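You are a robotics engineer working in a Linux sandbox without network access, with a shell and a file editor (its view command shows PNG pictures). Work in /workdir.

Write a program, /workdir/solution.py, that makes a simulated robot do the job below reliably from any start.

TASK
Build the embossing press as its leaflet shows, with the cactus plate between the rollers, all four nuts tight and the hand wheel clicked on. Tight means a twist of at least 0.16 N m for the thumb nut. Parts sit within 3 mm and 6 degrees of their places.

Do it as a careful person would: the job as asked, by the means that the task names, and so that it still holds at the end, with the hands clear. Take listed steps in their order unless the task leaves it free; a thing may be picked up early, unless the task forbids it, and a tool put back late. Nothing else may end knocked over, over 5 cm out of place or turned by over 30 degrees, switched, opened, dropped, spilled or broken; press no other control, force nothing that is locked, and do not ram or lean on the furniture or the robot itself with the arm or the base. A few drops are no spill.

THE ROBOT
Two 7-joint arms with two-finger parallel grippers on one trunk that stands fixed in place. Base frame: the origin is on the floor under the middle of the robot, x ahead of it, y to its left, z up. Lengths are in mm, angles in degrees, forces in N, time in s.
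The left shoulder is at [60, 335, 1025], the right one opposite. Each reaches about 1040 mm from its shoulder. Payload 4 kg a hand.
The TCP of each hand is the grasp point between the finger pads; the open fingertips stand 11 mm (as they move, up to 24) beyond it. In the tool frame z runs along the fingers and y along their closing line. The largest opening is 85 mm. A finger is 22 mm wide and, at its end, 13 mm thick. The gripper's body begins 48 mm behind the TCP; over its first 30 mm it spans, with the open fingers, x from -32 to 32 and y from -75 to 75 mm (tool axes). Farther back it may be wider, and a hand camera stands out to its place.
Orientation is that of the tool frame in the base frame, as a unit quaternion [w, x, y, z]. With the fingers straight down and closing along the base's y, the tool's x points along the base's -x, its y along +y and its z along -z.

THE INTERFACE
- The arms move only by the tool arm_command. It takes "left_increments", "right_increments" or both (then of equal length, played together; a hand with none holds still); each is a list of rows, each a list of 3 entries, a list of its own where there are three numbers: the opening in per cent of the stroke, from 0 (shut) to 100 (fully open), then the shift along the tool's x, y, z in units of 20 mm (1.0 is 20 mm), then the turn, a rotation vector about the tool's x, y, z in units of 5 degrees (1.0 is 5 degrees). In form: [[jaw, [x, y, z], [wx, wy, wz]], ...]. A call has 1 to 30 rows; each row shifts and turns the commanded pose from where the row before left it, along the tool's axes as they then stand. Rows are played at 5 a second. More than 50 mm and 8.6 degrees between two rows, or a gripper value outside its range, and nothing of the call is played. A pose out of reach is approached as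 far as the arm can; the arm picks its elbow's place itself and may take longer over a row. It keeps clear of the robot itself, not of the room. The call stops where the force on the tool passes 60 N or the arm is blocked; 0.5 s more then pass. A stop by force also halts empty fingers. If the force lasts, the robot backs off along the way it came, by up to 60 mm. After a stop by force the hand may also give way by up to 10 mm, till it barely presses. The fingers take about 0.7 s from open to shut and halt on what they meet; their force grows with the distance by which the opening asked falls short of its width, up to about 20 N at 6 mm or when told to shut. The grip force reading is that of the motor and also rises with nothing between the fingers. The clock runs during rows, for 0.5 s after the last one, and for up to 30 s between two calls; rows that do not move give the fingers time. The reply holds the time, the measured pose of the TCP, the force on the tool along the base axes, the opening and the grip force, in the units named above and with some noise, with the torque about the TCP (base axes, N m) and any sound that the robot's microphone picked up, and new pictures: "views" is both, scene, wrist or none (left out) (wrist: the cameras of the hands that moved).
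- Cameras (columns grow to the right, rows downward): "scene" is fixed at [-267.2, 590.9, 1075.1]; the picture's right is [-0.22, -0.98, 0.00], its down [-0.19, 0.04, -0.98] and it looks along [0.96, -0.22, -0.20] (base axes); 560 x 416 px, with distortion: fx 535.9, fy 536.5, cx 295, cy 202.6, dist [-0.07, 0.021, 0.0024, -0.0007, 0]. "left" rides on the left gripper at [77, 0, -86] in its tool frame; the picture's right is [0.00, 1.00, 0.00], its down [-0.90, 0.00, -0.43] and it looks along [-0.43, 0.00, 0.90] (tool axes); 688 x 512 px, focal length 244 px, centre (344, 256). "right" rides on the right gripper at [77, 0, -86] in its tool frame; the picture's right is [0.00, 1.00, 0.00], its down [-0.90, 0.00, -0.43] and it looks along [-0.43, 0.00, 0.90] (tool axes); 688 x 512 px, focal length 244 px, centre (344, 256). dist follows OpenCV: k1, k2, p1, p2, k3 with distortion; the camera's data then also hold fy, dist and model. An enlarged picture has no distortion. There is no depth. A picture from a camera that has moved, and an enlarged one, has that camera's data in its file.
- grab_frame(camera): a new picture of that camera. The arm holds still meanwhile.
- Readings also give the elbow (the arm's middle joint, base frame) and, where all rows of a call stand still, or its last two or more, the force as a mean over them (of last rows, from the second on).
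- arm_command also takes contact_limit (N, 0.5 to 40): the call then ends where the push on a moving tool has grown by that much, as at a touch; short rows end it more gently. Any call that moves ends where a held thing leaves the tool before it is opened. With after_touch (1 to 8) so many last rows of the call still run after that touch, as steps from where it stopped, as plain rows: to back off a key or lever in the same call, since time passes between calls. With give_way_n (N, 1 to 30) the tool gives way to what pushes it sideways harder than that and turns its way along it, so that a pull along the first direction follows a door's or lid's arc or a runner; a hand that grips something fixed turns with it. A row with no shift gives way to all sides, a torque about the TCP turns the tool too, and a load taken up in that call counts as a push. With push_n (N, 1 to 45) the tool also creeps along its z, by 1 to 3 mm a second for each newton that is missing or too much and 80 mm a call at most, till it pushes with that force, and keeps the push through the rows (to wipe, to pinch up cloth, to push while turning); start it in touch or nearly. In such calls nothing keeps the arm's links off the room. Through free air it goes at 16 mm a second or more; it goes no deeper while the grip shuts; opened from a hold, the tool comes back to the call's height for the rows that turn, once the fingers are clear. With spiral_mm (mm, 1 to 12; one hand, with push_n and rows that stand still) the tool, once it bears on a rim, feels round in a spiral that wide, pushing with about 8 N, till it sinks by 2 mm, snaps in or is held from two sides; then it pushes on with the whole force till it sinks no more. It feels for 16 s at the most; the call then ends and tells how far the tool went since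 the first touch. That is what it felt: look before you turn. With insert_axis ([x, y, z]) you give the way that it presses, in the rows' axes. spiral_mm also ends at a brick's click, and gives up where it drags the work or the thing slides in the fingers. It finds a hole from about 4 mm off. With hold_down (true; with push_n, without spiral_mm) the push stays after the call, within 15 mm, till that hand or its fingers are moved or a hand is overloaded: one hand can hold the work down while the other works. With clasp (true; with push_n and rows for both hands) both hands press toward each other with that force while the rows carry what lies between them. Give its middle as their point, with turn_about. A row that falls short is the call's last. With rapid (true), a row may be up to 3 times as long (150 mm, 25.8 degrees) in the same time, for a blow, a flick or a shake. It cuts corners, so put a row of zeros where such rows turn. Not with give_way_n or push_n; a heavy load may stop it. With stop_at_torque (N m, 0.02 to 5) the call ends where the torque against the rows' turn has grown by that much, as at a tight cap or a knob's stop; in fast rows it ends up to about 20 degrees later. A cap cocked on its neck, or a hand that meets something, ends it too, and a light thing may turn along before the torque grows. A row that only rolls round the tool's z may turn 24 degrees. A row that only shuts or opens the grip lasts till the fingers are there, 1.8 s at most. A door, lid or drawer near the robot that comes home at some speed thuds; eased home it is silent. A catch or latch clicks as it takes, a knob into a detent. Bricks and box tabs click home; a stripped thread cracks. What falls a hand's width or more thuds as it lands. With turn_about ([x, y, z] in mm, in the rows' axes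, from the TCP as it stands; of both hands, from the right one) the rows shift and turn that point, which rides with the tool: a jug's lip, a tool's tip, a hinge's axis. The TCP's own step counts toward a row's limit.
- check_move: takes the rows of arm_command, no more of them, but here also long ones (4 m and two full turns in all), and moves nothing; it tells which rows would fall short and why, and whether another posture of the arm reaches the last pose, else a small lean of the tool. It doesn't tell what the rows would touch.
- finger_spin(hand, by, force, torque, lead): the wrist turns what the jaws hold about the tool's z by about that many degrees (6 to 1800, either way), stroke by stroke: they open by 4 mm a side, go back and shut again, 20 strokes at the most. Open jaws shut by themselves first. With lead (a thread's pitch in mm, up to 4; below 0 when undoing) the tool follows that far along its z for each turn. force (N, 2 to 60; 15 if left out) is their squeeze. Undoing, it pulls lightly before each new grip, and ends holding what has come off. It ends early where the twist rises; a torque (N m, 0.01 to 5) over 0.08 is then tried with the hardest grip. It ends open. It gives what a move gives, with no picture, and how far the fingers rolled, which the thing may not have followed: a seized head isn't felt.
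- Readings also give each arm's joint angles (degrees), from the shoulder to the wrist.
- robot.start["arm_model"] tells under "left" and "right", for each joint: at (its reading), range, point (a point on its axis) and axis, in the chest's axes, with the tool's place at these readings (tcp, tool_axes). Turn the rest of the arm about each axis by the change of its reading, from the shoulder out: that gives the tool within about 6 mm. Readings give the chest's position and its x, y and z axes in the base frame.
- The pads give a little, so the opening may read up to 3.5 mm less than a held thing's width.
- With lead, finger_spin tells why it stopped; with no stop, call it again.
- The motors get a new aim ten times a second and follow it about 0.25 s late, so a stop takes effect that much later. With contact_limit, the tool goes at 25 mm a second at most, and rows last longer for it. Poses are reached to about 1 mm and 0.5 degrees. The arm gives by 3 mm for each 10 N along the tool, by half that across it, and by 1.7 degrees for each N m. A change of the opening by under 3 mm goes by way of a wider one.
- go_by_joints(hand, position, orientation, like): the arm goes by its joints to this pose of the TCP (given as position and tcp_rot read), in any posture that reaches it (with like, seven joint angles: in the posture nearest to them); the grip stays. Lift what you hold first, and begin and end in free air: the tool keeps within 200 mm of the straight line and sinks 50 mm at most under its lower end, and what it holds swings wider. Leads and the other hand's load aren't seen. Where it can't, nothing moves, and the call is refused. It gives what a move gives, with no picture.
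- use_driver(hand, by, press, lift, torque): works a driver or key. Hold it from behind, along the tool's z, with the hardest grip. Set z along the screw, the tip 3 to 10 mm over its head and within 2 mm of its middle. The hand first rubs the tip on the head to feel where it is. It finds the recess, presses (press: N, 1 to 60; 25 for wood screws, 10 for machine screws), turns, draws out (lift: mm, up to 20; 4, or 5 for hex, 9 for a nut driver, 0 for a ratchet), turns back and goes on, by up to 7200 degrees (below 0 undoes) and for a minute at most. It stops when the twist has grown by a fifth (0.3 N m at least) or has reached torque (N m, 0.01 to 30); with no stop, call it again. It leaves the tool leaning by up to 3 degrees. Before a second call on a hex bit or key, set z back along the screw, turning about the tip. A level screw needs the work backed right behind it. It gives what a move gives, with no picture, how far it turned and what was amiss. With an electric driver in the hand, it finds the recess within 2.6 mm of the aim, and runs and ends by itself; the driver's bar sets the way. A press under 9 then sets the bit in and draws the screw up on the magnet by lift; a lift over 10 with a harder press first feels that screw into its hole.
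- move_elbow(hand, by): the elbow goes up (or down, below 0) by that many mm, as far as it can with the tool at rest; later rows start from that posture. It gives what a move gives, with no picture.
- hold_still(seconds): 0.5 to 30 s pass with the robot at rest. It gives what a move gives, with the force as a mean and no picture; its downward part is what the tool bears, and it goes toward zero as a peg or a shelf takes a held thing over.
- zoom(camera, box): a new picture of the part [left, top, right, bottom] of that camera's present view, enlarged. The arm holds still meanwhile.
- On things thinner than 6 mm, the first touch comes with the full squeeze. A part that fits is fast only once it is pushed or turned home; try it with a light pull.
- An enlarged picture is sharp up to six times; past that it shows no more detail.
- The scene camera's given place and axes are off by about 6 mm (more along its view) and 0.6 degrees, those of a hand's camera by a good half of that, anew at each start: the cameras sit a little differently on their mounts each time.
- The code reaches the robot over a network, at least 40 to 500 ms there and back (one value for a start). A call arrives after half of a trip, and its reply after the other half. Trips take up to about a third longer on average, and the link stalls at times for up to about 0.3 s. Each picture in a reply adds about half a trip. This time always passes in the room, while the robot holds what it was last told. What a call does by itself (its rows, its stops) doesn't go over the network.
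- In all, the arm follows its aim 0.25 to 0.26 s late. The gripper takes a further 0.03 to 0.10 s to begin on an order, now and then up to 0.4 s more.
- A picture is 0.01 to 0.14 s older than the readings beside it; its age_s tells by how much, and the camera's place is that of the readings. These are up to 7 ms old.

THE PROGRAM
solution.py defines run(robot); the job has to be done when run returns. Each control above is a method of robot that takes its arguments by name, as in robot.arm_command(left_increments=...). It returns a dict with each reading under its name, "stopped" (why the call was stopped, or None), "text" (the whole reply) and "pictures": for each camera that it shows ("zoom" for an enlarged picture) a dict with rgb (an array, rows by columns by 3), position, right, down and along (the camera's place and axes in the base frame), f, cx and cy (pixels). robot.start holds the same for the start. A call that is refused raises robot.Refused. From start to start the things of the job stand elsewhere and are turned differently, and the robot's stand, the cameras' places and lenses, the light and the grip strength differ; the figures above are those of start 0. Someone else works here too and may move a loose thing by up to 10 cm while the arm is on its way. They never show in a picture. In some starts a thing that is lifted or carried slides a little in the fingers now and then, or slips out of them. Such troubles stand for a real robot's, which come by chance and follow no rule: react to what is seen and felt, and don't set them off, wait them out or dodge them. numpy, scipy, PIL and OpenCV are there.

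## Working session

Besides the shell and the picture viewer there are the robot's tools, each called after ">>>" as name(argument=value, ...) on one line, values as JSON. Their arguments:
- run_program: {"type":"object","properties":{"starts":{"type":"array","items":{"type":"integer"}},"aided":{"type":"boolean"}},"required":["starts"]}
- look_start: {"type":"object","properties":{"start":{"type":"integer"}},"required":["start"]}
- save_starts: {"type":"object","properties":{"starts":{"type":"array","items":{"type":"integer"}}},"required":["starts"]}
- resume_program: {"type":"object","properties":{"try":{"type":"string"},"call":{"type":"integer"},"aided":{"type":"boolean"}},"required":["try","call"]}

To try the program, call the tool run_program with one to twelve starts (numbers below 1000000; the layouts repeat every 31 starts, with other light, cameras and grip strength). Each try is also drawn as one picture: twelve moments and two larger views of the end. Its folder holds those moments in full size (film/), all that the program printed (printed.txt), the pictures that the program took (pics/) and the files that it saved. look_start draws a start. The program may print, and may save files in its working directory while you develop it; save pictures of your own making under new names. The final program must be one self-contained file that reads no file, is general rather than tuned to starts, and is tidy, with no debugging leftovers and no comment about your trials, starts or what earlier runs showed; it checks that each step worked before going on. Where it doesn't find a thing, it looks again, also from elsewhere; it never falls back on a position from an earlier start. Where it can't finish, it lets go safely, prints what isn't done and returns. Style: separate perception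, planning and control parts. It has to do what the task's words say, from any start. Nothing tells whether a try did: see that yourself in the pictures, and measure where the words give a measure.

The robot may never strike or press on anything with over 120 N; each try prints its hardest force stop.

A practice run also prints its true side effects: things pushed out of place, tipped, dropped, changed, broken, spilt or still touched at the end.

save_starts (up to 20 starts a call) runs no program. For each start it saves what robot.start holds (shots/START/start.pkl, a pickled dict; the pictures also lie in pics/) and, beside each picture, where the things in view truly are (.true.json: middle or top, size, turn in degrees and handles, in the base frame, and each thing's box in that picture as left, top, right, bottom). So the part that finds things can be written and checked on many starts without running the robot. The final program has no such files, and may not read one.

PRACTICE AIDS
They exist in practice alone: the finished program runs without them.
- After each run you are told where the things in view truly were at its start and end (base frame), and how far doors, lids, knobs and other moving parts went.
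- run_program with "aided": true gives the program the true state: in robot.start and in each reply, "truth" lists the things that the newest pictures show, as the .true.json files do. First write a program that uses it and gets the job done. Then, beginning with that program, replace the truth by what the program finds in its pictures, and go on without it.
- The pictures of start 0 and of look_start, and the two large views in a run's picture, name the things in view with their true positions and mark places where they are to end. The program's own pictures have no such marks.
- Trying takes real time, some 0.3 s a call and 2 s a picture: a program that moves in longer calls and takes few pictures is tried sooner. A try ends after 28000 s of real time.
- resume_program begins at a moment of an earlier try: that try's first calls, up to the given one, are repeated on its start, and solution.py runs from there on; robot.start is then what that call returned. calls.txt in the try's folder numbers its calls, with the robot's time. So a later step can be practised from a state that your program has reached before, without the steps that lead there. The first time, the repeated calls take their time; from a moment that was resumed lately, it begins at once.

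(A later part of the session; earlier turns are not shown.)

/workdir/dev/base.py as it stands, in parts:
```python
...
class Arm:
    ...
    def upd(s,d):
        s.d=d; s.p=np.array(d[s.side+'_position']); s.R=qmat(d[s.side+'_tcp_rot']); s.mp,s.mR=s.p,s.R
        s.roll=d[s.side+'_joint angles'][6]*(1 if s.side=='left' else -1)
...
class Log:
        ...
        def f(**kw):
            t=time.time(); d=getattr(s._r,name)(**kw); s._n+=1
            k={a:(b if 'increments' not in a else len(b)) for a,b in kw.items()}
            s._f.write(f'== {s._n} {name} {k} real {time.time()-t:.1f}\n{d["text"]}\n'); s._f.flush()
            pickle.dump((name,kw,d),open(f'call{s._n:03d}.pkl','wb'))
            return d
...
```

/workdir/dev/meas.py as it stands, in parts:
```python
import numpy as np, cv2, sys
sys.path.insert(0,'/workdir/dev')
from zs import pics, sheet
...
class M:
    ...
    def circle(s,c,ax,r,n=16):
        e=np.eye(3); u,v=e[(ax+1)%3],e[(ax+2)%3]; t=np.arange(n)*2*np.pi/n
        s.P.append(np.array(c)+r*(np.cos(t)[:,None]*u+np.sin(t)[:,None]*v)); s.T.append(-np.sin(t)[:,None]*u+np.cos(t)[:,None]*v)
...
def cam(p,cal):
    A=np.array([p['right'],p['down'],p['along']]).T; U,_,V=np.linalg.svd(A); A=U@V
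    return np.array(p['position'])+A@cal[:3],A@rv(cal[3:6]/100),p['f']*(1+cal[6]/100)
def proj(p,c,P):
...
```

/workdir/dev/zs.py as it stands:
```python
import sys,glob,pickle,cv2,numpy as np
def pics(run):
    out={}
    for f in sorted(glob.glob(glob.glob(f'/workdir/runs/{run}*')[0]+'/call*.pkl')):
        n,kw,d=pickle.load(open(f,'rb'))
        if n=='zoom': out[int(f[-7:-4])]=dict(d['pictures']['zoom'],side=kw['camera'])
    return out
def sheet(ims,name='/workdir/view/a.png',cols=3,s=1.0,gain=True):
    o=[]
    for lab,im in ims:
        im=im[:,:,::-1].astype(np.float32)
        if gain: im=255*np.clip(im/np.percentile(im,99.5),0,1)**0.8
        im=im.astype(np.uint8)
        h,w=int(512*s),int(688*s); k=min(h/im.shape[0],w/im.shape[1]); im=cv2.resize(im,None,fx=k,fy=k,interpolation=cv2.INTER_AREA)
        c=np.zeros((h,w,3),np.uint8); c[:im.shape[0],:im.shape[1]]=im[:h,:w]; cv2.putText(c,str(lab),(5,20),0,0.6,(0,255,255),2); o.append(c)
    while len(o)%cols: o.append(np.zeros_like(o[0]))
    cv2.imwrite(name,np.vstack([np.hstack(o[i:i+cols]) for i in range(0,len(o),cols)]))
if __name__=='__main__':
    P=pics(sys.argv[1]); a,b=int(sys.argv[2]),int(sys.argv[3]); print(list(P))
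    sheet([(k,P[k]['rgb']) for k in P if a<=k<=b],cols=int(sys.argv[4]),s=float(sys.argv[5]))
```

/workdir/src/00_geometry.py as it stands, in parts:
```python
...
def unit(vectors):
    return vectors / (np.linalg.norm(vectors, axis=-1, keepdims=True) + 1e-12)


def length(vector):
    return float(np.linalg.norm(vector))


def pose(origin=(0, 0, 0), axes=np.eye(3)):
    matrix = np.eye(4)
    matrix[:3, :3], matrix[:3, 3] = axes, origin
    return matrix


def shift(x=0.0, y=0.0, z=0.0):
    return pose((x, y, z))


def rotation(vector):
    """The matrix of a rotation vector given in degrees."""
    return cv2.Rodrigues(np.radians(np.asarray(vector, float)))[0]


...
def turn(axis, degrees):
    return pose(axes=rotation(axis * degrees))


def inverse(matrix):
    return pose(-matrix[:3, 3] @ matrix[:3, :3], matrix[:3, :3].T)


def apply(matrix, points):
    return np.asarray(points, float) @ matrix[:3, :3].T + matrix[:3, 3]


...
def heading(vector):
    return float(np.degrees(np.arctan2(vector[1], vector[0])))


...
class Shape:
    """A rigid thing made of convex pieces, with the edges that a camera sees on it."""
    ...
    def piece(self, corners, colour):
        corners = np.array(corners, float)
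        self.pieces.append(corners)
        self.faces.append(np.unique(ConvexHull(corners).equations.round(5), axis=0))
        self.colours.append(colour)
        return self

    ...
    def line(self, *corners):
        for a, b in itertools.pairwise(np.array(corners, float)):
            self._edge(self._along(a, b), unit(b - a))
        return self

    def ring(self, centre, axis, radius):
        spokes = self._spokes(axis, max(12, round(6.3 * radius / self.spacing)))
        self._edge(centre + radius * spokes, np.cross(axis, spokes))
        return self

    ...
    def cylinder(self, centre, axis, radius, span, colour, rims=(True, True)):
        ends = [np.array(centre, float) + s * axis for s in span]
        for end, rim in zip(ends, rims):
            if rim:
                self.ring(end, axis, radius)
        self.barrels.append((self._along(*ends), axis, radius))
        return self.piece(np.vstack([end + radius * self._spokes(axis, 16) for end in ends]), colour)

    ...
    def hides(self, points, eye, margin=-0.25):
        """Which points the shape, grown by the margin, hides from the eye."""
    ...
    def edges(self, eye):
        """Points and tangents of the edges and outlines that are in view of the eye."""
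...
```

View /workdir/view/a.png

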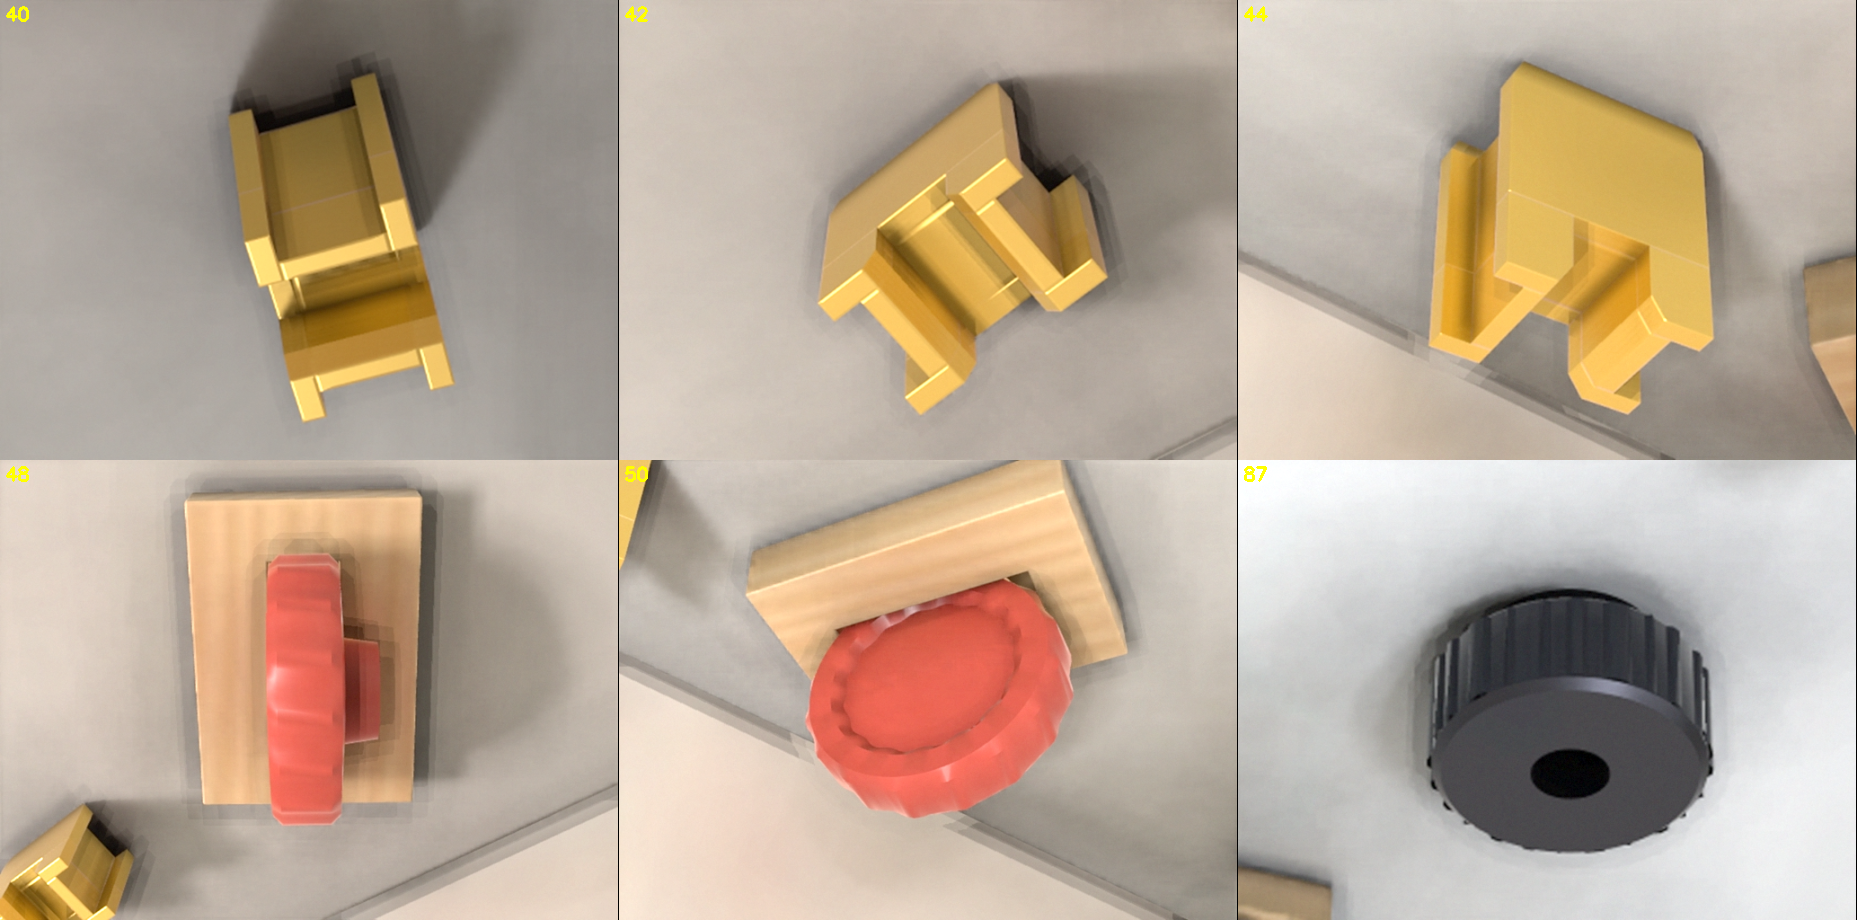

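```bash
cd /workdir; cat > src/10_models.py <<'E'


# ======================================================================================
# Models of the things
# ======================================================================================

BENCH_HEIGHT = 740.0
STUDS = [(x, y) for y in (40, -40) for x in (-29, 29)]


def frame_shape():
    shape = Shape(6.0).box((-100, 100), (-50.3, 50.3), (0, 10), "teal")
    for s in SIGNS:
        shape.box((100 * s, 120 * s), (-12, 12), (0, 4.5), "teal", edges=False)
        shape.box((36 * s, 80 * s), (-14, 14), (10, 43), "teal")
        for x in (44, 72):
            shape.cylinder((x * s, 0, 0), Z, 2.5, (43, 48.6), "steel", (False, False))
        for t in SIGNS:
            shape.box((10.4 * s, 42 * s), (34 * t, 46 * t), (10, 75), "teal")
            shape.cylinder((29 * s, 40 * t, 0), Z, 3, (75, 96), "steel", (False, False))
    return shape


def block_shape():
    shape = Shape(2.5).box((-10, 10), (-6.4, 6.4), (-16, 5.5), "brass", edges=False)
    for s in SIGNS:
        shape.box((-14, 14), (6.4 * s, 9.5 * s), (-15, 5.5), "brass", edges=False)
        cheek = [(5.3, 5.5), (5.3, 13), (7.2, 16)]
        shape.piece([(x * s, y, z) for x, z in cheek + [(10, 16), (10, 5.5)] for y in (-9.5, 9.5)], "brass")
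        shape.line((7.2 * s, -9.5, 16), (7.2 * s, 9.5, 16)).line((10 * s, -6.4, 16), (10 * s, 6.4, 16))
        shape.line((-5.3, 9.5 * s, 5.5), (5.3, 9.5 * s, 5.5))
        for t in SIGNS:
            shape.box((10 * s, 14 * s), (6.4 * t, 9.5 * t), (5.5, 16), "brass", edges=False)
            shape.line(*[(x * s, 9.5 * t, z) for x, z in cheek + [(14, 16), (14, -13)]])
            shape.line((14 * s, 9.5 * t, 16), (14 * s, 6.4 * t, 16), (14 * s, 6.4 * t, -13))
            shape.line((14 * s, 6.4 * t, 16), (10 * s, 6.4 * t, 16))
    return shape


def roller_shape(colour, front_end):
    shape = Shape().cylinder((0, 0, 0), Y, 13, (-28.5, 28.5), colour, (False, False))
    shape.ring(-30 * Y, Y, 11.5).ring(30 * Y, Y, 11.5)
    shape.cylinder((0, 0, 0), Y, 5, (30, 53), "steel", (False, True))
    shape.cylinder((0, 0, 0), Y, 5, (max(front_end, -56), -30), "steel", (True, False))
    if front_end < -56:
        shape.cylinder((0, 0, 0), Y, 4, (front_end + 1.5, -56), "steel", (False, False))
        shape.ring(front_end * Y, Y, 2.6)
    return shape


def slab_shape(size, colour, holes=(), radius=0.0):
    shape = Shape().box(*[(-s / 2, s / 2) for s in size], colour)
    for x, s in itertools.product(holes, SIGNS):
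        shape.ring(np.array([x, 0, s * size[2] / 2]), Z, radius)
    return shape


def nut_shape():
    shape = Shape(2.0).cylinder((0, 0, 0), Z, 12, (-4, 6.2), "black")
    shape.cylinder((0, 0, 0), Z, 8.5, (-7, -4), "black", (True, False))
    return shape.ring(7 * Z, Z, 3.3).ring(-7 * Z, Z, 3.3)


def wheel_shape():
    shape = Shape().cylinder((0, 0, 0), Y, 27.3, (-6.2, 6.2), "red")
    return shape.cylinder((0, 0, 0), Y, 10.5, (6.2, 14.75), "red", (False, True))


# The hand, in the tool's axes.

CAMERA = pose((77, 0, -86), np.array([[0, 1, 0], [-0.9022, 0, -0.4313], [-0.4313, 0, 0.9022]]).T)
FULL_GAP = 85.4


def fingertip(gap):
    """How far beyond the grasp point the fingertips stand at this opening."""
    return np.sqrt(57.15 ** 2 - (gap / 2 - 4.9) ** 2) - 32.0


def hand_boxes(gap):
    """The gripper and the arm's last links as boxes: pairs of a pose and half sizes."""
    def box(xs, ys, zs):
        spans = np.array([xs, ys, zs], float)
        return pose(spans.mean(1)), abs(spans[:, 1] - spans[:, 0]) / 2

    def link(start, end, half_x, half_thickness):
        start, end = np.array([0, *start], float), np.array([0, *end], float)
        along = unit(end - start)
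        return (pose((start + end) / 2, np.array([X, np.cross(along, X), along]).T),
                np.array([half_x, half_thickness, length(end - start) / 2]))

    tip, half = fingertip(gap), gap / 2
    boxes = []
    for s in SIGNS:
        boxes += [box((-11, 11), (half * s, (half + 8) * s), (tip - 38, tip)),
                  box((-11, 11), ((half + 6) * s, (half + 13.5) * s), (tip - 45, tip - 4)),
                  box((-14, 14), ((half + 4) * s, (half + 32) * s), (tip - 60, tip - 40)),
                  link(((half + 8) * s, tip - 43), (12.7 * s, -83), 19.5, 6),
                  box((-14, 14), (min(half + 20, 58) * s, 76 * s), (-97, -34))]
    return boxes + [box((-32, 32), (-40, 40), (-90, -47)),
                    box((-56, 45), (-46, 46), (-150, -76)),
                    box((45, 98), (-30, 30), (-150, -78)),
                    box((-48, 92), (-48, 48), (-250, -150))]


@functools.lru_cache(maxsize=None)
def hand_shape(gap):
    """What the hand's own camera sees of the gripper."""
    shape = Shape().box((-21, 21), (-30, 30), (-88, -45), "hand", edges=False)
    for place, half in hand_boxes(gap)[:10]:
        shape.piece(apply(place, list(itertools.product(*zip(-half, half)))), "hand")
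    return shape


FRAME = frame_shape()
E
cat > src/20_view.py <<'E'


# ======================================================================================
# Perception: pictures and model fitting
# ======================================================================================

class View:
    """A picture with its camera's pose, corrected for the way the camera sits on its mount."""

    def __init__(self, picture, tool=None, gap=FULL_GAP, mount=np.eye(4)):
        axes = Rotation.from_matrix(np.array([picture[k] for k in ("right", "down", "along")]).T)
        self.given = pose(picture["position"], axes.as_matrix())
        self.pose = self.given @ mount
        self.focal = float(picture["f"])
        self.centre = np.array([picture["cx"], picture["cy"]]) - 0.5
        self.rgb = np.asarray(picture["rgb"])
        self.size = np.array(self.rgb.shape[1::-1])
        if "dist" in picture:
            lens = np.array([[self.focal, 0, self.centre[0]], [0, self.focal, self.centre[1]], [0, 0, 1]])
            self.rgb = cv2.undistort(self.rgb, lens, np.array(picture["dist"], float))
        self.hand = hand_shape(round(gap)) if tool is not None else None
        self.in_tool = inverse(tool) @ self.given if tool is not None else None

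    @property
    def eye(self):
        return self.pose[:3, 3]

    @functools.cached_property
    def log(self):
        return cv2.GaussianBlur(np.log(self.rgb.astype(np.float32) + 10), (0, 0), 0.9)

    def project(self, points):
        local = apply(inverse(self.pose), points)
        return local[..., :2] / np.maximum(local[..., 2:], 1.0) * self.focal + self.centre

    def pixel_size(self, point):
        return (point - self.eye) @ self.pose[:3, 2] / self.focal

    def cast(self, pixels, height):
        """Where the rays through the pixels meet a level plane."""
        flat = (np.asarray(pixels, float) - self.centre) / self.focal
        rays = np.concatenate([flat, np.ones_like(flat[..., :1])], -1) @ self.pose[:3, :3].T
        return self.eye + rays * (height - self.eye[2]) / np.minimum(rays[..., 2:], -1e-3)

    def sample(self, image, points, outside=0.0):
        pixels = self.project(points).astype(np.float32)
        rows = pixels.reshape(len(pixels), -1, 2)
        values = cv2.remap(image, rows, None, cv2.INTER_LINEAR, borderValue=(outside,) * 3)
        return values.reshape(pixels.shape[:-1] + image.shape[2:])

    def outline(self, shape, place, colour=None, scale=1.0):
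        """The shape's pieces, of one colour or all, as polygons in the picture."""
        polygons = []
        for corners, own in zip(shape.pieces, shape.colours):
            if colour in (None, own):
                pixels = np.clip(self.project(apply(place, corners)) * scale, -9000, 9000)
                polygons.append(cv2.convexHull(pixels.astype(np.float32))[:, 0])
        return polygons

    def silhouette(self, shape, place, colour=None):
        return paint(self.outline(shape, place, colour), self.size)

    @functools.cached_property
    def clear(self):
        """1 where the picture shows the room and 0 where it shows the hand itself."""
        if self.hand is None:
            return np.ones(self.size[::-1], np.float32)
        hand = self.silhouette(self.hand, self.pose @ inverse(self.in_tool))
        reach = 2 * round(self.focal * 0.012) + 1
        return 1 - cv2.dilate(hand, np.ones((reach, reach), np.uint8))


def paint(polygons, size, origin=0.0):
    image = np.zeros(size[::-1], np.uint8)
    for polygon in polygons:
        cv2.fillConvexPoly(image, np.round((polygon - origin) * 8).astype(np.int32), 1, cv2.LINE_8, 3)
    return image.astype(np.float32)


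def edge_offsets(view, shape, place, reach, blockers):
    """Looks for the picture's edges within reach of the shape's.

    Gives the model's edge points, the directions across them, the offsets along these in mm, and
    how clear each edge is, from 0 to 1.
    """
    points, tangents = shape.edges(apply(inverse(place), view.eye))
    points, tangents = apply(place, points), tangents @ place[:3, :3].T
    across = np.cross(tangents, unit(points - view.eye))
    keep = np.linalg.norm(across, axis=1) > 0.3
    if keep.any():
        keep &= view.sample(view.clear, points) > 0.99
    for other, other_place in blockers:
        local = inverse(other_place)
        keep &= ~other.hides(apply(local, points), apply(local, view.eye), margin=0.3)
    points, tangents, across = points[keep], tangents[keep], unit(across[keep])
    if not len(points):
        return points, across, np.zeros(0), np.zeros(0)

    pixel = max(view.pixel_size(place[:3, 3]), 0.15)
    reach = max(reach, 2.5 * pixel)
    steps = np.linspace(-reach, reach, 31)
    step = steps[1] - steps[0]
    span = max(1, round(1.2 * pixel / step))
    wider = np.arange(-15 - span, 16 + span) * step
    along = np.array([-1, 0, 1]) * min(2 * pixel, shape.spacing / 3)
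    grid = (points[:, None, None] + wider[None, :, None, None] * across[:, None, None]
            + along[None, None, :, None] * tangents[:, None, None])
    profile = view.sample(view.log, grid, np.nan).mean(2)
    contrast = np.nan_to_num(np.linalg.norm(profile[:, 2 * span:] - profile[:, :-2 * span], axis=2))
    peaks = np.zeros_like(contrast)
    peaks[:, 1:-1] = contrast[:, 1:-1] * (contrast[:, 1:-1] >= np.maximum(contrast[:, 2:], contrast[:, :-2]))
    best = np.clip((np.sqrt(peaks) * np.exp(-0.7 * (steps / reach) ** 2)).argmax(1), 1, 29)
    rows = np.arange(len(best))
    before, top, after = (contrast[rows, best + k] for k in (-1, 0, 1))
    offsets = steps[best] + step * np.clip(0.5 * (before - after) / (before - 2 * top + after - 1e-9), -1, 1)
    return points, across, offsets, np.clip((peaks[rows, best] - 0.04) / 0.2, 0, 1)


@dataclass
class Fit:
    place: np.ndarray
    support: float
    count: int
    mount: np.ndarray


READING_SLACK = np.array([0.7, 0.7, 0.7, 0.05, 0.05, 0.05])
MOUNT_SLACK = np.array([3.0, 3.0, 4.0, 0.7, 0.7, 0.7])
FREE = (30, 30, 30, 30, 30, 30)
LEVEL = (30, 30, 0.2, 0.2, 0.2, 30)


def nudge(state):
    return pose(state[:3], rotation(state[3:]))


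def fit(shape, guess, views, reaches, slack=FREE, axes=np.eye(3), blockers=(), calibrate=False):
    """Moves the shape from the guess till its edges lie on those of the pictures.

    The slack tells how far, in mm and degrees along the given axes, the guess may be off. With
    several views each camera's pose may give within the noise of its reading; with calibrate, the
    seat of the camera on its mount is found too.
    """
    def jacobian(points, across, origin, frame):
        return np.hstack([across @ frame, np.radians(np.cross(points - origin, across) @ frame)])

    def placed():
        return pose(guess[:3, 3] + axes @ state[0, :3], rotation(axes @ state[0, 3:]) @ guess[:3, :3])

    slacks = np.array([slack, MOUNT_SLACK if calibrate else [1e-3] * 6]
                      + [READING_SLACK if len(views) > 1 else [1e-3] * 6] * len(views), float)
    stiffness, state = slacks.ravel() ** -2, np.zeros(slacks.shape)
    originals = [view.pose for view in views]
    support, count = 0.0, 0
    for reach in reaches:
        place, terms = placed(), []
        for k, view in enumerate(views):
            view.pose = originals[k] @ nudge(state[1] + state[2 + k])
            points, across, offsets, clarity = edge_offsets(view, shape, place, reach, blockers)
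            rows = np.zeros((len(points), *state.shape))
            rows[:, 0] = jacobian(points, across, place[:3, 3], axes)
            rows[:, 1] = rows[:, 2 + k] = -jacobian(points, across, view.eye, view.pose[:3, :3])
            noise = np.full(len(points), max(0.35, view.pixel_size(place[:3, 3])))
            terms.append((rows.reshape(len(points), state.size), offsets, clarity, noise))
            view.pose = originals[k]
        rows, offsets, clarity, noise = (np.concatenate(column) for column in zip(*terms))
        step, count = np.zeros(state.size), len(offsets)
        for scale in (1.0, 0.5, 0.3, 0.25, 0.25):
            misfit = (offsets - rows @ step) / np.maximum(reach * scale, 0.7 * noise)
            weights = clarity / (1 + misfit ** 2) / np.maximum(noise, reach / 3) ** 2
            step = np.linalg.solve(rows.T @ (rows * weights[:, None]) + np.diag(stiffness),
                                   rows.T @ (weights * offsets) - stiffness * state.ravel())
        state += step.reshape(state.shape)
        matched = np.minimum(2 * clarity, 1) * np.exp(-((offsets - rows @ step) / (2 * noise)) ** 2)
        support = matched.sum() / (count + 3)
    return Fit(placed(), float(support), count, nudge(state[1]))


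def teal_pixels(view):
    red, green, blue = np.moveaxis(view.log, 2, 0)
    return ((green - red > 0.22) & (blue - red > 0.15) & (green - blue > -0.15)).astype(np.float32)


def find_frame(views):
    """The press frame's rough pose, with its front toward the robot, or None."""
    cell = 5.0
    xs, ys = np.meshgrid(np.arange(100, 1150, cell), np.arange(-900, 900, cell), indexing="ij")
    layers = []
    for height in (8, 35):
        points = np.stack([xs, ys, np.full_like(xs, BENCH_HEIGHT + height)], -1)
        teal = sum(view.sample(teal_pixels(view) * view.clear, points) for view in views)
        seen = sum(view.sample(view.clear, points) for view in views)
        layers.append(((teal - 2 * (seen - teal)) / np.maximum(seen, 1.5)).astype(np.float32))
    u, v = (np.indices((51, 51)) - 25) * cell
    best = (0.25, None)
    for yaw in range(0, 180, 3):
        x, y = abs(rotation(-yaw * Z)[:2, :2] @ [u.ravel(), v.ravel()]).reshape(2, 51, 51)
        sections = [(x < 100) & (y < 50), (x > 36) & (x < 80) & (y < 14) | (x > 10) & (x < 42) & (abs(y - 40) < 6)]
        score = sum(share * cv2.filter2D(layer, -1, section / section.sum())
                    for share, layer, section in zip((0.7, 0.3), layers, sections))
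        peak = np.unravel_index(score.argmax(), score.shape)
        if score[peak] > best[0]:
            best = (score[peak], shift(xs[peak], ys[peak], BENCH_HEIGHT) @ turn(Z, yaw))
    place = best[1]
    if place is not None and place[:2, 1] @ place[:2, 3] < 0:
        place = place @ turn(Z, 180)
    return place
E
cat > dev/lib.py <<'E'
import glob,sys,pickle,json,os,time
_src=''.join(open(f).read() for f in sorted(glob.glob('/workdir/src/*.py')))
open('/tmp/_sol.py','w').write(_src)
exec(compile(_src,'/tmp/_sol.py','exec'))
sys.path.insert(0,'/workdir/dev')
from zs import sheet
np.set_printoptions(precision=2,suppress=True,linewidth=170)
def qpose(d,s):
    q=d[s+'_tcp_rot']; return pose(d[s+'_position'],Rotation.from_quat([*q[1:],q[0]]).as_matrix())
def bright(rgb):
    im=rgb.astype(np.float32); return np.ascontiguousarray((255*np.clip(im/np.percentile(im,99.5),0,1)**.8).astype(np.uint8))
def draw(view,items,im=None,hand=False,col=(255,0,255),r=12):
    im=bright(view.rgb) if im is None else im
    for shape,place in items:
        P,_=shape.edges(apply(inverse(place),view.eye))
        for u in view.project(apply(place,P)):
            if abs(u).max()<3000: cv2.circle(im,tuple(np.round(u*16).astype(int).tolist()),r,col,-1,cv2.LINE_AA,4)
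    if hand:
        c,_=cv2.findContours((view.clear<.5).astype(np.uint8),cv2.RETR_LIST,cv2.CHAIN_APPROX_NONE); cv2.drawContours(im,c,-1,(0,255,0),1)
    return im
def show(T): return np.r_[T[:3,3],Rotation.from_matrix(T[:3,:3]).as_euler('ZYX',degrees=True)].round(2)
def truth(s):
    th={}
    for c in ['scene','left','right']:
        for t in json.load(open(f'/workdir/shots/{s%31}/pics/000_{c}.true.json'))['things']:
            th[(t['name'],tuple(t.get('centre',t.get('top',[]))))]=t
    return th
E
cat > /tmp/t1.py <<'E'
import sys; sys.path.insert(0,'/workdir/dev')
from lib import *
ims=[]; FR={}
for s in range(31):
    d=pickle.load(open(f'/workdir/shots/{s}/start.pkl','rb'))
    V=[View(d['pictures'][k],qpose(d,k)) for k in ('left','right')]+[View(d['pictures']['scene'])]
    t=time.time(); F=find_frame(V); t=time.time()-t
    if F is None: print(s,None); continue
    fs=[fit(FRAME,F,[v],(8,5,3,2),LEVEL) for v in V[:2]]
    k=int(fs[1].support*fs[1].count>fs[0].support*fs[0].count); FR[s]=fs[k].place
    print(s,show(F)[[0,1,3]],*[(show(f.place)[[0,1,3]],round(f.support,2),f.count) for f in fs],round(t,2))
    if s in (0,1,8,13): ims.append((s,draw(V[k],[(FRAME,fs[k].place)],hand=True)))
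pickle.dump(FR,open('/workdir/dev/frames.pkl','wb'))
sheet(ims,cols=2,gain=False)
E
python3 /tmp/t1.py
```

```text
0 [550. 345. -42.] (array([556.18, 341.5 , -45.5 ]), 0.82, 390) (array([548.34, 340.59, -45.22]), 0.87, 280) 3.33
1 [ 635. -100.  -90.] (array([ 636.57, -100.69,  -89.78]), 0.86, 410) (array([ 631.03, -101.79,  -90.1 ]), 0.8, 124) 3.12
2 [ 635. -100.  -90.] (array([638.98, -99.57, -90.31]), 0.84, 421) (array([636.68, -98.77, -90.38]), 0.82, 389) 3.1
3 [590. 305. -45.] (array([589.45, 305.  , -45.14]), 0.85, 416) (array([589.64, 305.03, -45.09]), 0.9, 324) 3.12
4 [485. 410. -45.] (array([483.  , 414.45, -46.69]), 0.67, 414) (array([481.65, 406.4 , -46.08]), 0.81, 361) 3.06
5 [ 450. -455. -132.] (array([ 445.97, -455.64, -135.16]), 0.83, 332) (array([ 451.24, -452.78, -135.69]), 0.83, 288) 2.93
6 [560. 415. -42.] (array([555.73, 412.72, -44.79]), 0.85, 416) (array([554.69, 414.1 , -45.16]), 0.88, 321) 2.87
7 [ 630. -150.  -90.] (array([ 634.44, -155.28,  -90.39]), 0.83, 324) (array([ 635.04, -148.12,  -89.87]), 0.81, 317) 3.33
8 [ 415. -480. -132.] (array([ 414.85, -487.1 , -134.99]), 0.85, 209) (array([ 412.12, -488.61, -134.57]), 0.76, 188) 2.69
9 [520. 445. -42.] (array([520.23, 448.95, -44.83]), 0.87, 416) (array([516.14, 435.81, -45.89]), 0.81, 379) 2.98
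10 [560. 415. -48.] (array([554.99, 414.44, -44.59]), 0.85, 418) (array([557.09, 411.  , -45.86]), 0.84, 367) 2.93
11 [595. 385. -42.] (array([592.9 , 386.09, -40.15]), 0.67, 399) (array([589.53, 377.9 , -44.95]), 0.82, 258) 2.99
12 [520. 380. -42.] (array([521.31, 384.  , -44.68]), 0.87, 400) (array([520.68, 374.6 , -45.62]), 0.87, 322) 2.8
13 [ 445. -445. -132.] (array([ 449.41, -445.37, -131.81]), 0.6, 342) (array([ 449.54, -444.78, -134.94]), 0.86, 392) 3.31
14 [585. 375. -42.] (array([589.71, 375.71, -44.74]), 0.86, 414) (array([591.16, 378.22, -44.74]), 0.84, 310) 3.32
15 [515. 375. -48.] (array([518.96, 372.9 , -49.05]), 0.62, 405) (array([514.23, 375.38, -45.03]), 0.86, 393) 3.35
16 [485. 415. -42.] (array([485.42, 416.04, -44.95]), 0.84, 371) (array([482.46, 417.01, -45.06]), 0.84, 399) 3.33
17 [ 630. -105.  -87.] (array([ 621.22, -100.02,  -91.12]), 0.54, 21) (array([ 629.25, -103.55,  -88.54]), 0.71, 133) 3.11
18 [585. 380. -48.] (array([584.65, 385.11, -44.81]), 0.85, 387) (array([585.95, 374.56, -50.98]), 0.57, 275) 3.14
19 [480. 415. -42.] (array([482.85, 408.69, -45.49]), 0.84, 409) (array([481.49, 416.44, -44.73]), 0.66, 395) 3.12
20 [ 640. -105.  -90.] (array([ 636.08, -100.71,  -89.41]), 0.8, 420) (array([637.55, -99.81, -89.4 ]), 0.65, 314) 3.27
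21 [550. 410. -48.] (array([557.75, 409.4 , -44.44]), 0.81, 346) (array([551.14, 410.81, -45.27]), 0.86, 359) 3.16
22 [555. 345. -42.] (array([555.69, 342.98, -45.03]), 0.84, 319) (array([560.07, 347.47, -41.4 ]), 0.68, 290) 3.16
23 [585. 375. -48.] (array([585.38, 375.39, -51.77]), 0.65, 364) (array([583.66, 371.53, -45.52]), 0.81, 246) 3.31
24 [485. 415. -42.] (array([479.69, 417.98, -45.11]), 0.87, 362) (array([484.43, 418.34, -45.11]), 0.83, 401) 3.15
25 [485. 410. -42.] (array([483.18, 413.62, -45.36]), 0.85, 402) (array([483.67, 404.09, -44.95]), 0.74, 396) 3.29
26 [ 635. -150.  -90.] (array([ 635.3 , -149.  ,  -90.34]), 0.87, 420) (array([ 638.4 , -147.29,  -90.22]), 0.85, 341) 3.15
27 [520. 380. -42.] (array([519.39, 376.07, -44.91]), 0.84, 301) (array([521.77, 377.86, -45.13]), 0.85, 378) 3.15
28 [ 630. -150.  -90.] (array([ 632.08, -151.44,  -89.89]), 0.52, 323) (array([ 636.22, -147.16,  -89.73]), 0.81, 310) 3.14
29 [ 630. -145.  -90.] (array([ 633.47, -148.81,  -90.11]), 0.83, 412) (array([ 631.4 , -148.25,  -92.13]), 0.58, 280) 3.31
30 [ 635. -150.  -90.] (array([ 630.68, -149.11,  -90.03]), 0.86, 411) (array([ 635.03, -151.48,  -89.93]), 0.86, 358) 3.2
```

View /workdir/view/a.png

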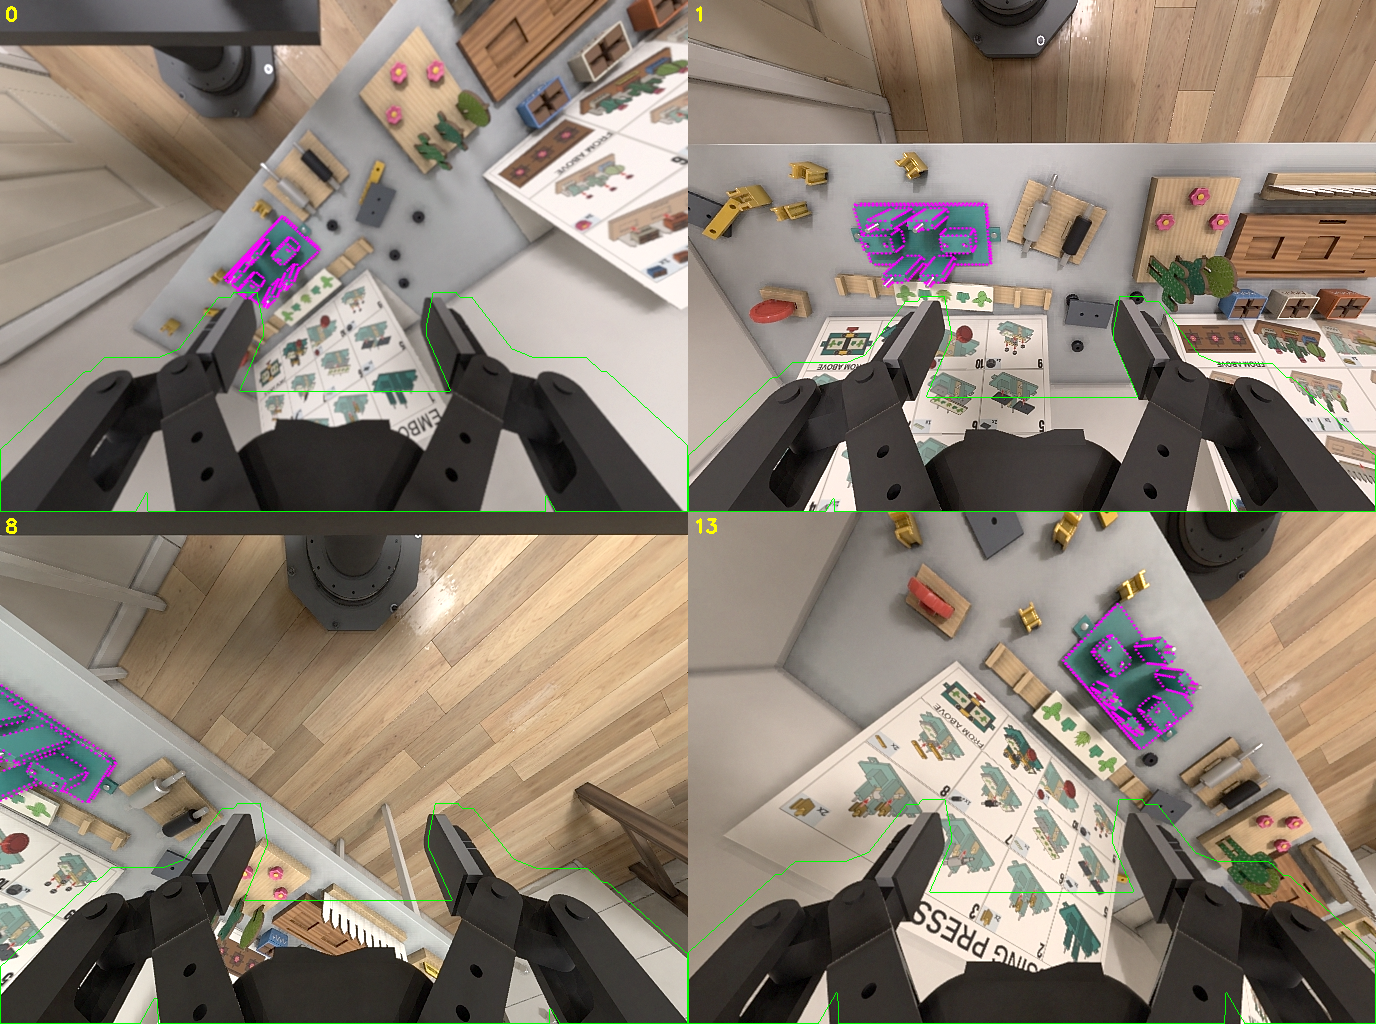

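```bash
cd /workdir; cat > /tmp/t2.py <<'E'
import sys; sys.path.insert(0,'/workdir/dev')
from lib import *
FR=pickle.load(open('/workdir/dev/frames.pkl','rb'))
xs,ys=np.meshgrid(np.arange(-650,500,1.),np.arange(420,-200,-1.))
st=[]
for s in range(31):
    d=pickle.load(open(f'/workdir/shots/{s}/start.pkl','rb'))
    for k in ('left','right'):
        v=View(d['pictures'][k],qpose(d,k))
        f=max([fit(FRAME,FR[s]@turn(Z,a),[v],(8,5,3,2),LEVEL) for a in (-3,0,3)],key=lambda f:f.support)
        if f.support<.8 or f.count<300: continue
        P=apply(f.place,np.stack([xs,ys,0*xs],-1))
        im=v.sample(bright(v.rgb),P).astype(np.float16); im[v.sample(v.clear,P)<.9]=np.nan; st.append(im)
med=np.zeros(xs.shape+(3,),np.uint8)
for r in range(0,len(xs),40): med[r:r+40]=np.nan_to_num(np.nanmedian(np.array([a[r:r+40] for a in st],np.float32),0))
med=cv2.resize(med,None,fx=1.5,fy=1.5)
px=lambda x,y:(int((x+650)*1.5),int((420-y)*1.5))
for x in range(-600,500,100): cv2.line(med,px(x,420),px(x,400),(255,0,0)); cv2.putText(med,str(x),px(x,390),0,.5,(255,0,0))
for y in range(-100,420,100): cv2.line(med,px(-650,y),px(-630,y),(255,0,0)); cv2.putText(med,str(y),px(-625,y),0,.5,(255,0,0))
C={'thumb':(0,0,0),'brass':(255,140,0),'yello':(255,255,0),'feed ':(0,0,255),'red h':(255,0,0),'cactu':(0,200,0),'steel':(255,255,255),'black':(120,0,120)}
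for s in range(31):
    for (n,c),t in truth(s).items():
        if n[:5] in C and 'cactus' not in n or 'embossing plate' in n:
            p=apply(inverse(FR[s]),c); cv2.circle(med,px(*p[:2]),4,C[n[:5]],-1)
cv2.imwrite('/workdir/view/a.png',med[:,:,::-1]); print(len(st))
E
python3 /tmp/t2.py 2>&1 | tail -1
```

```text
42
```

View /workdir/view/a.png

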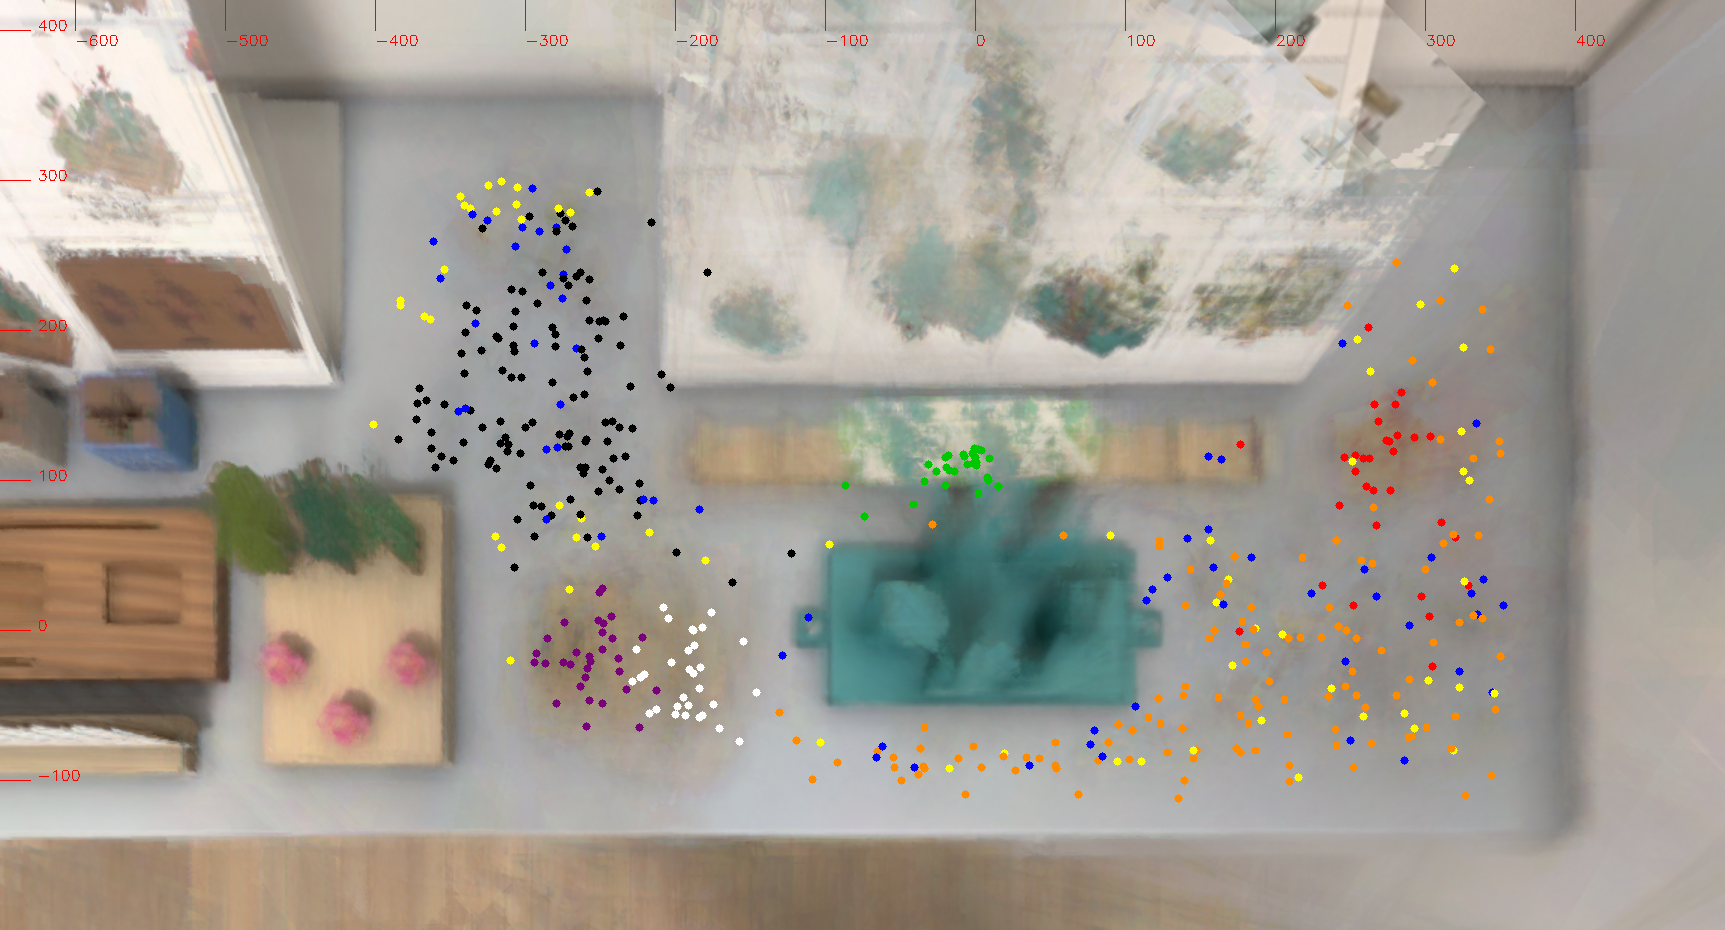

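```bash
cd /workdir; cat > /tmp/t3.py <<'E'
import sys; sys.path.insert(0,'/workdir/dev')
from lib import *
FR=pickle.load(open('/workdir/dev/frames.pkl','rb'))
for s in range(31):
    f=FR[s]; a=round(heading(f[:3,0])/45)*45; FR[s]=shift(*f[:3,3])@turn(Z,a)
    out=[]
    for (n,c),t in truth(s).items():
        p=apply(inverse(FR[s]),c)
        k=n.split()[-1]
        if k=='plate' and 'embossing' in n and (abs(p[0])>35 or abs(p[1]-115)>20 or abs(p[2]-19)>1) or k=='nut' and (p[0]>-225 and p[1]>140 or abs(p[2]-7)>1) or k=='wheel' and (p[0]<200 or abs(p[2]-31)>1) or k=='table' and p[2]>4 or k=='bar' and p[2]>6 or k=='block' and abs(p[2]-16)>1 or k=='roller' and abs(p[2]-21)>1:
            out.append((k,*np.round(p).astype(int).tolist()))
    print(s,a,out)
print(t)
E
python3 /tmp/t3.py
```

```text
0 -45 [('table', -249, 65, 9), ('nut', -177, 240, 7), ('nut', -208, 172, 7)]
1 -90 [('table', -277, 149, 17), ('bar', 302, -33, 11)]
2 -90 [('bar', 169, 33, 11)]
3 -45 [('table', -274, 238, 11), ('table', 118, 27, 13), ('nut', -319, 196, 11)]
4 -45 [('table', -271, 226, 10), ('table', 129, 32, 8), ('nut', -304, 208, 10)]
5 -135 []
6 -45 []
7 -90 [('table', -277, 124, 10), ('table', 250, -75, 13)]
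8 -135 [('table', -286, 74, 12), ('block', 284, 154, 7)]
9 -45 [('table', -307, 254, 11)]
10 -45 [('table', -345, 143, 12)]
11 -45 [('plate', -6, 91, 19), ('table', 149, 80, 19)]
12 -45 [('table', -292, 264, 10), ('wheel', 177, 0, 31)]
13 -135 [('table', -221, 87, 18)]
14 -45 [('table', -326, 271, 13), ('table', 115, 20, 10)]
15 -45 [('table', -293, 191, 17), ('table', 36, -90, 13)]
16 -45 [('table', -215, 87, 16)]
17 -90 [('table', 81, -65, 10)]
18 -45 [('table', -65, -85, 9), ('table', 164, 114, 19)]
19 -45 [('table', -183, 82, 18)]
20 -90 [('table', -268, 185, 17)]
21 -45 [('table', -332, 206, 17)]
22 -45 [('table', -128, -17, 8)]
23 -45 [('plate', -64, 84, 19), ('table', -71, -70, 10), ('table', 166, -3, 9), ('nut', -182, 185, 7), ('nut', -182, 295, 7), ('wheel', 190, 102, 31)]
24 -45 [('table', -356, 235, 11), ('table', 331, 24, 9)]
25 -45 [('table', -338, 150, 17), ('table', 77, -77, 9)]
26 -90 [('table', -285, 122, 12)]
27 -45 []
28 -90 [('table', -111, 8, 11)]
29 -90 [('plate', -41, 84, 17), ('table', 107, -51, 13)]
30 -90 [('plate', -86, 96, 19), ('table', -335, 277, 13), ('table', 156, 115, 19)]
{'name': 'red hand wheel', 'centre': [660.0, -381.0, 771.0], 'size': [55.0, 55.0, 22.0], 'yaw': -74.0, 'tilt': 90, 'foot_top_z': [742.0, 801.0], 'box': [330, 281, 362, 306]}
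```

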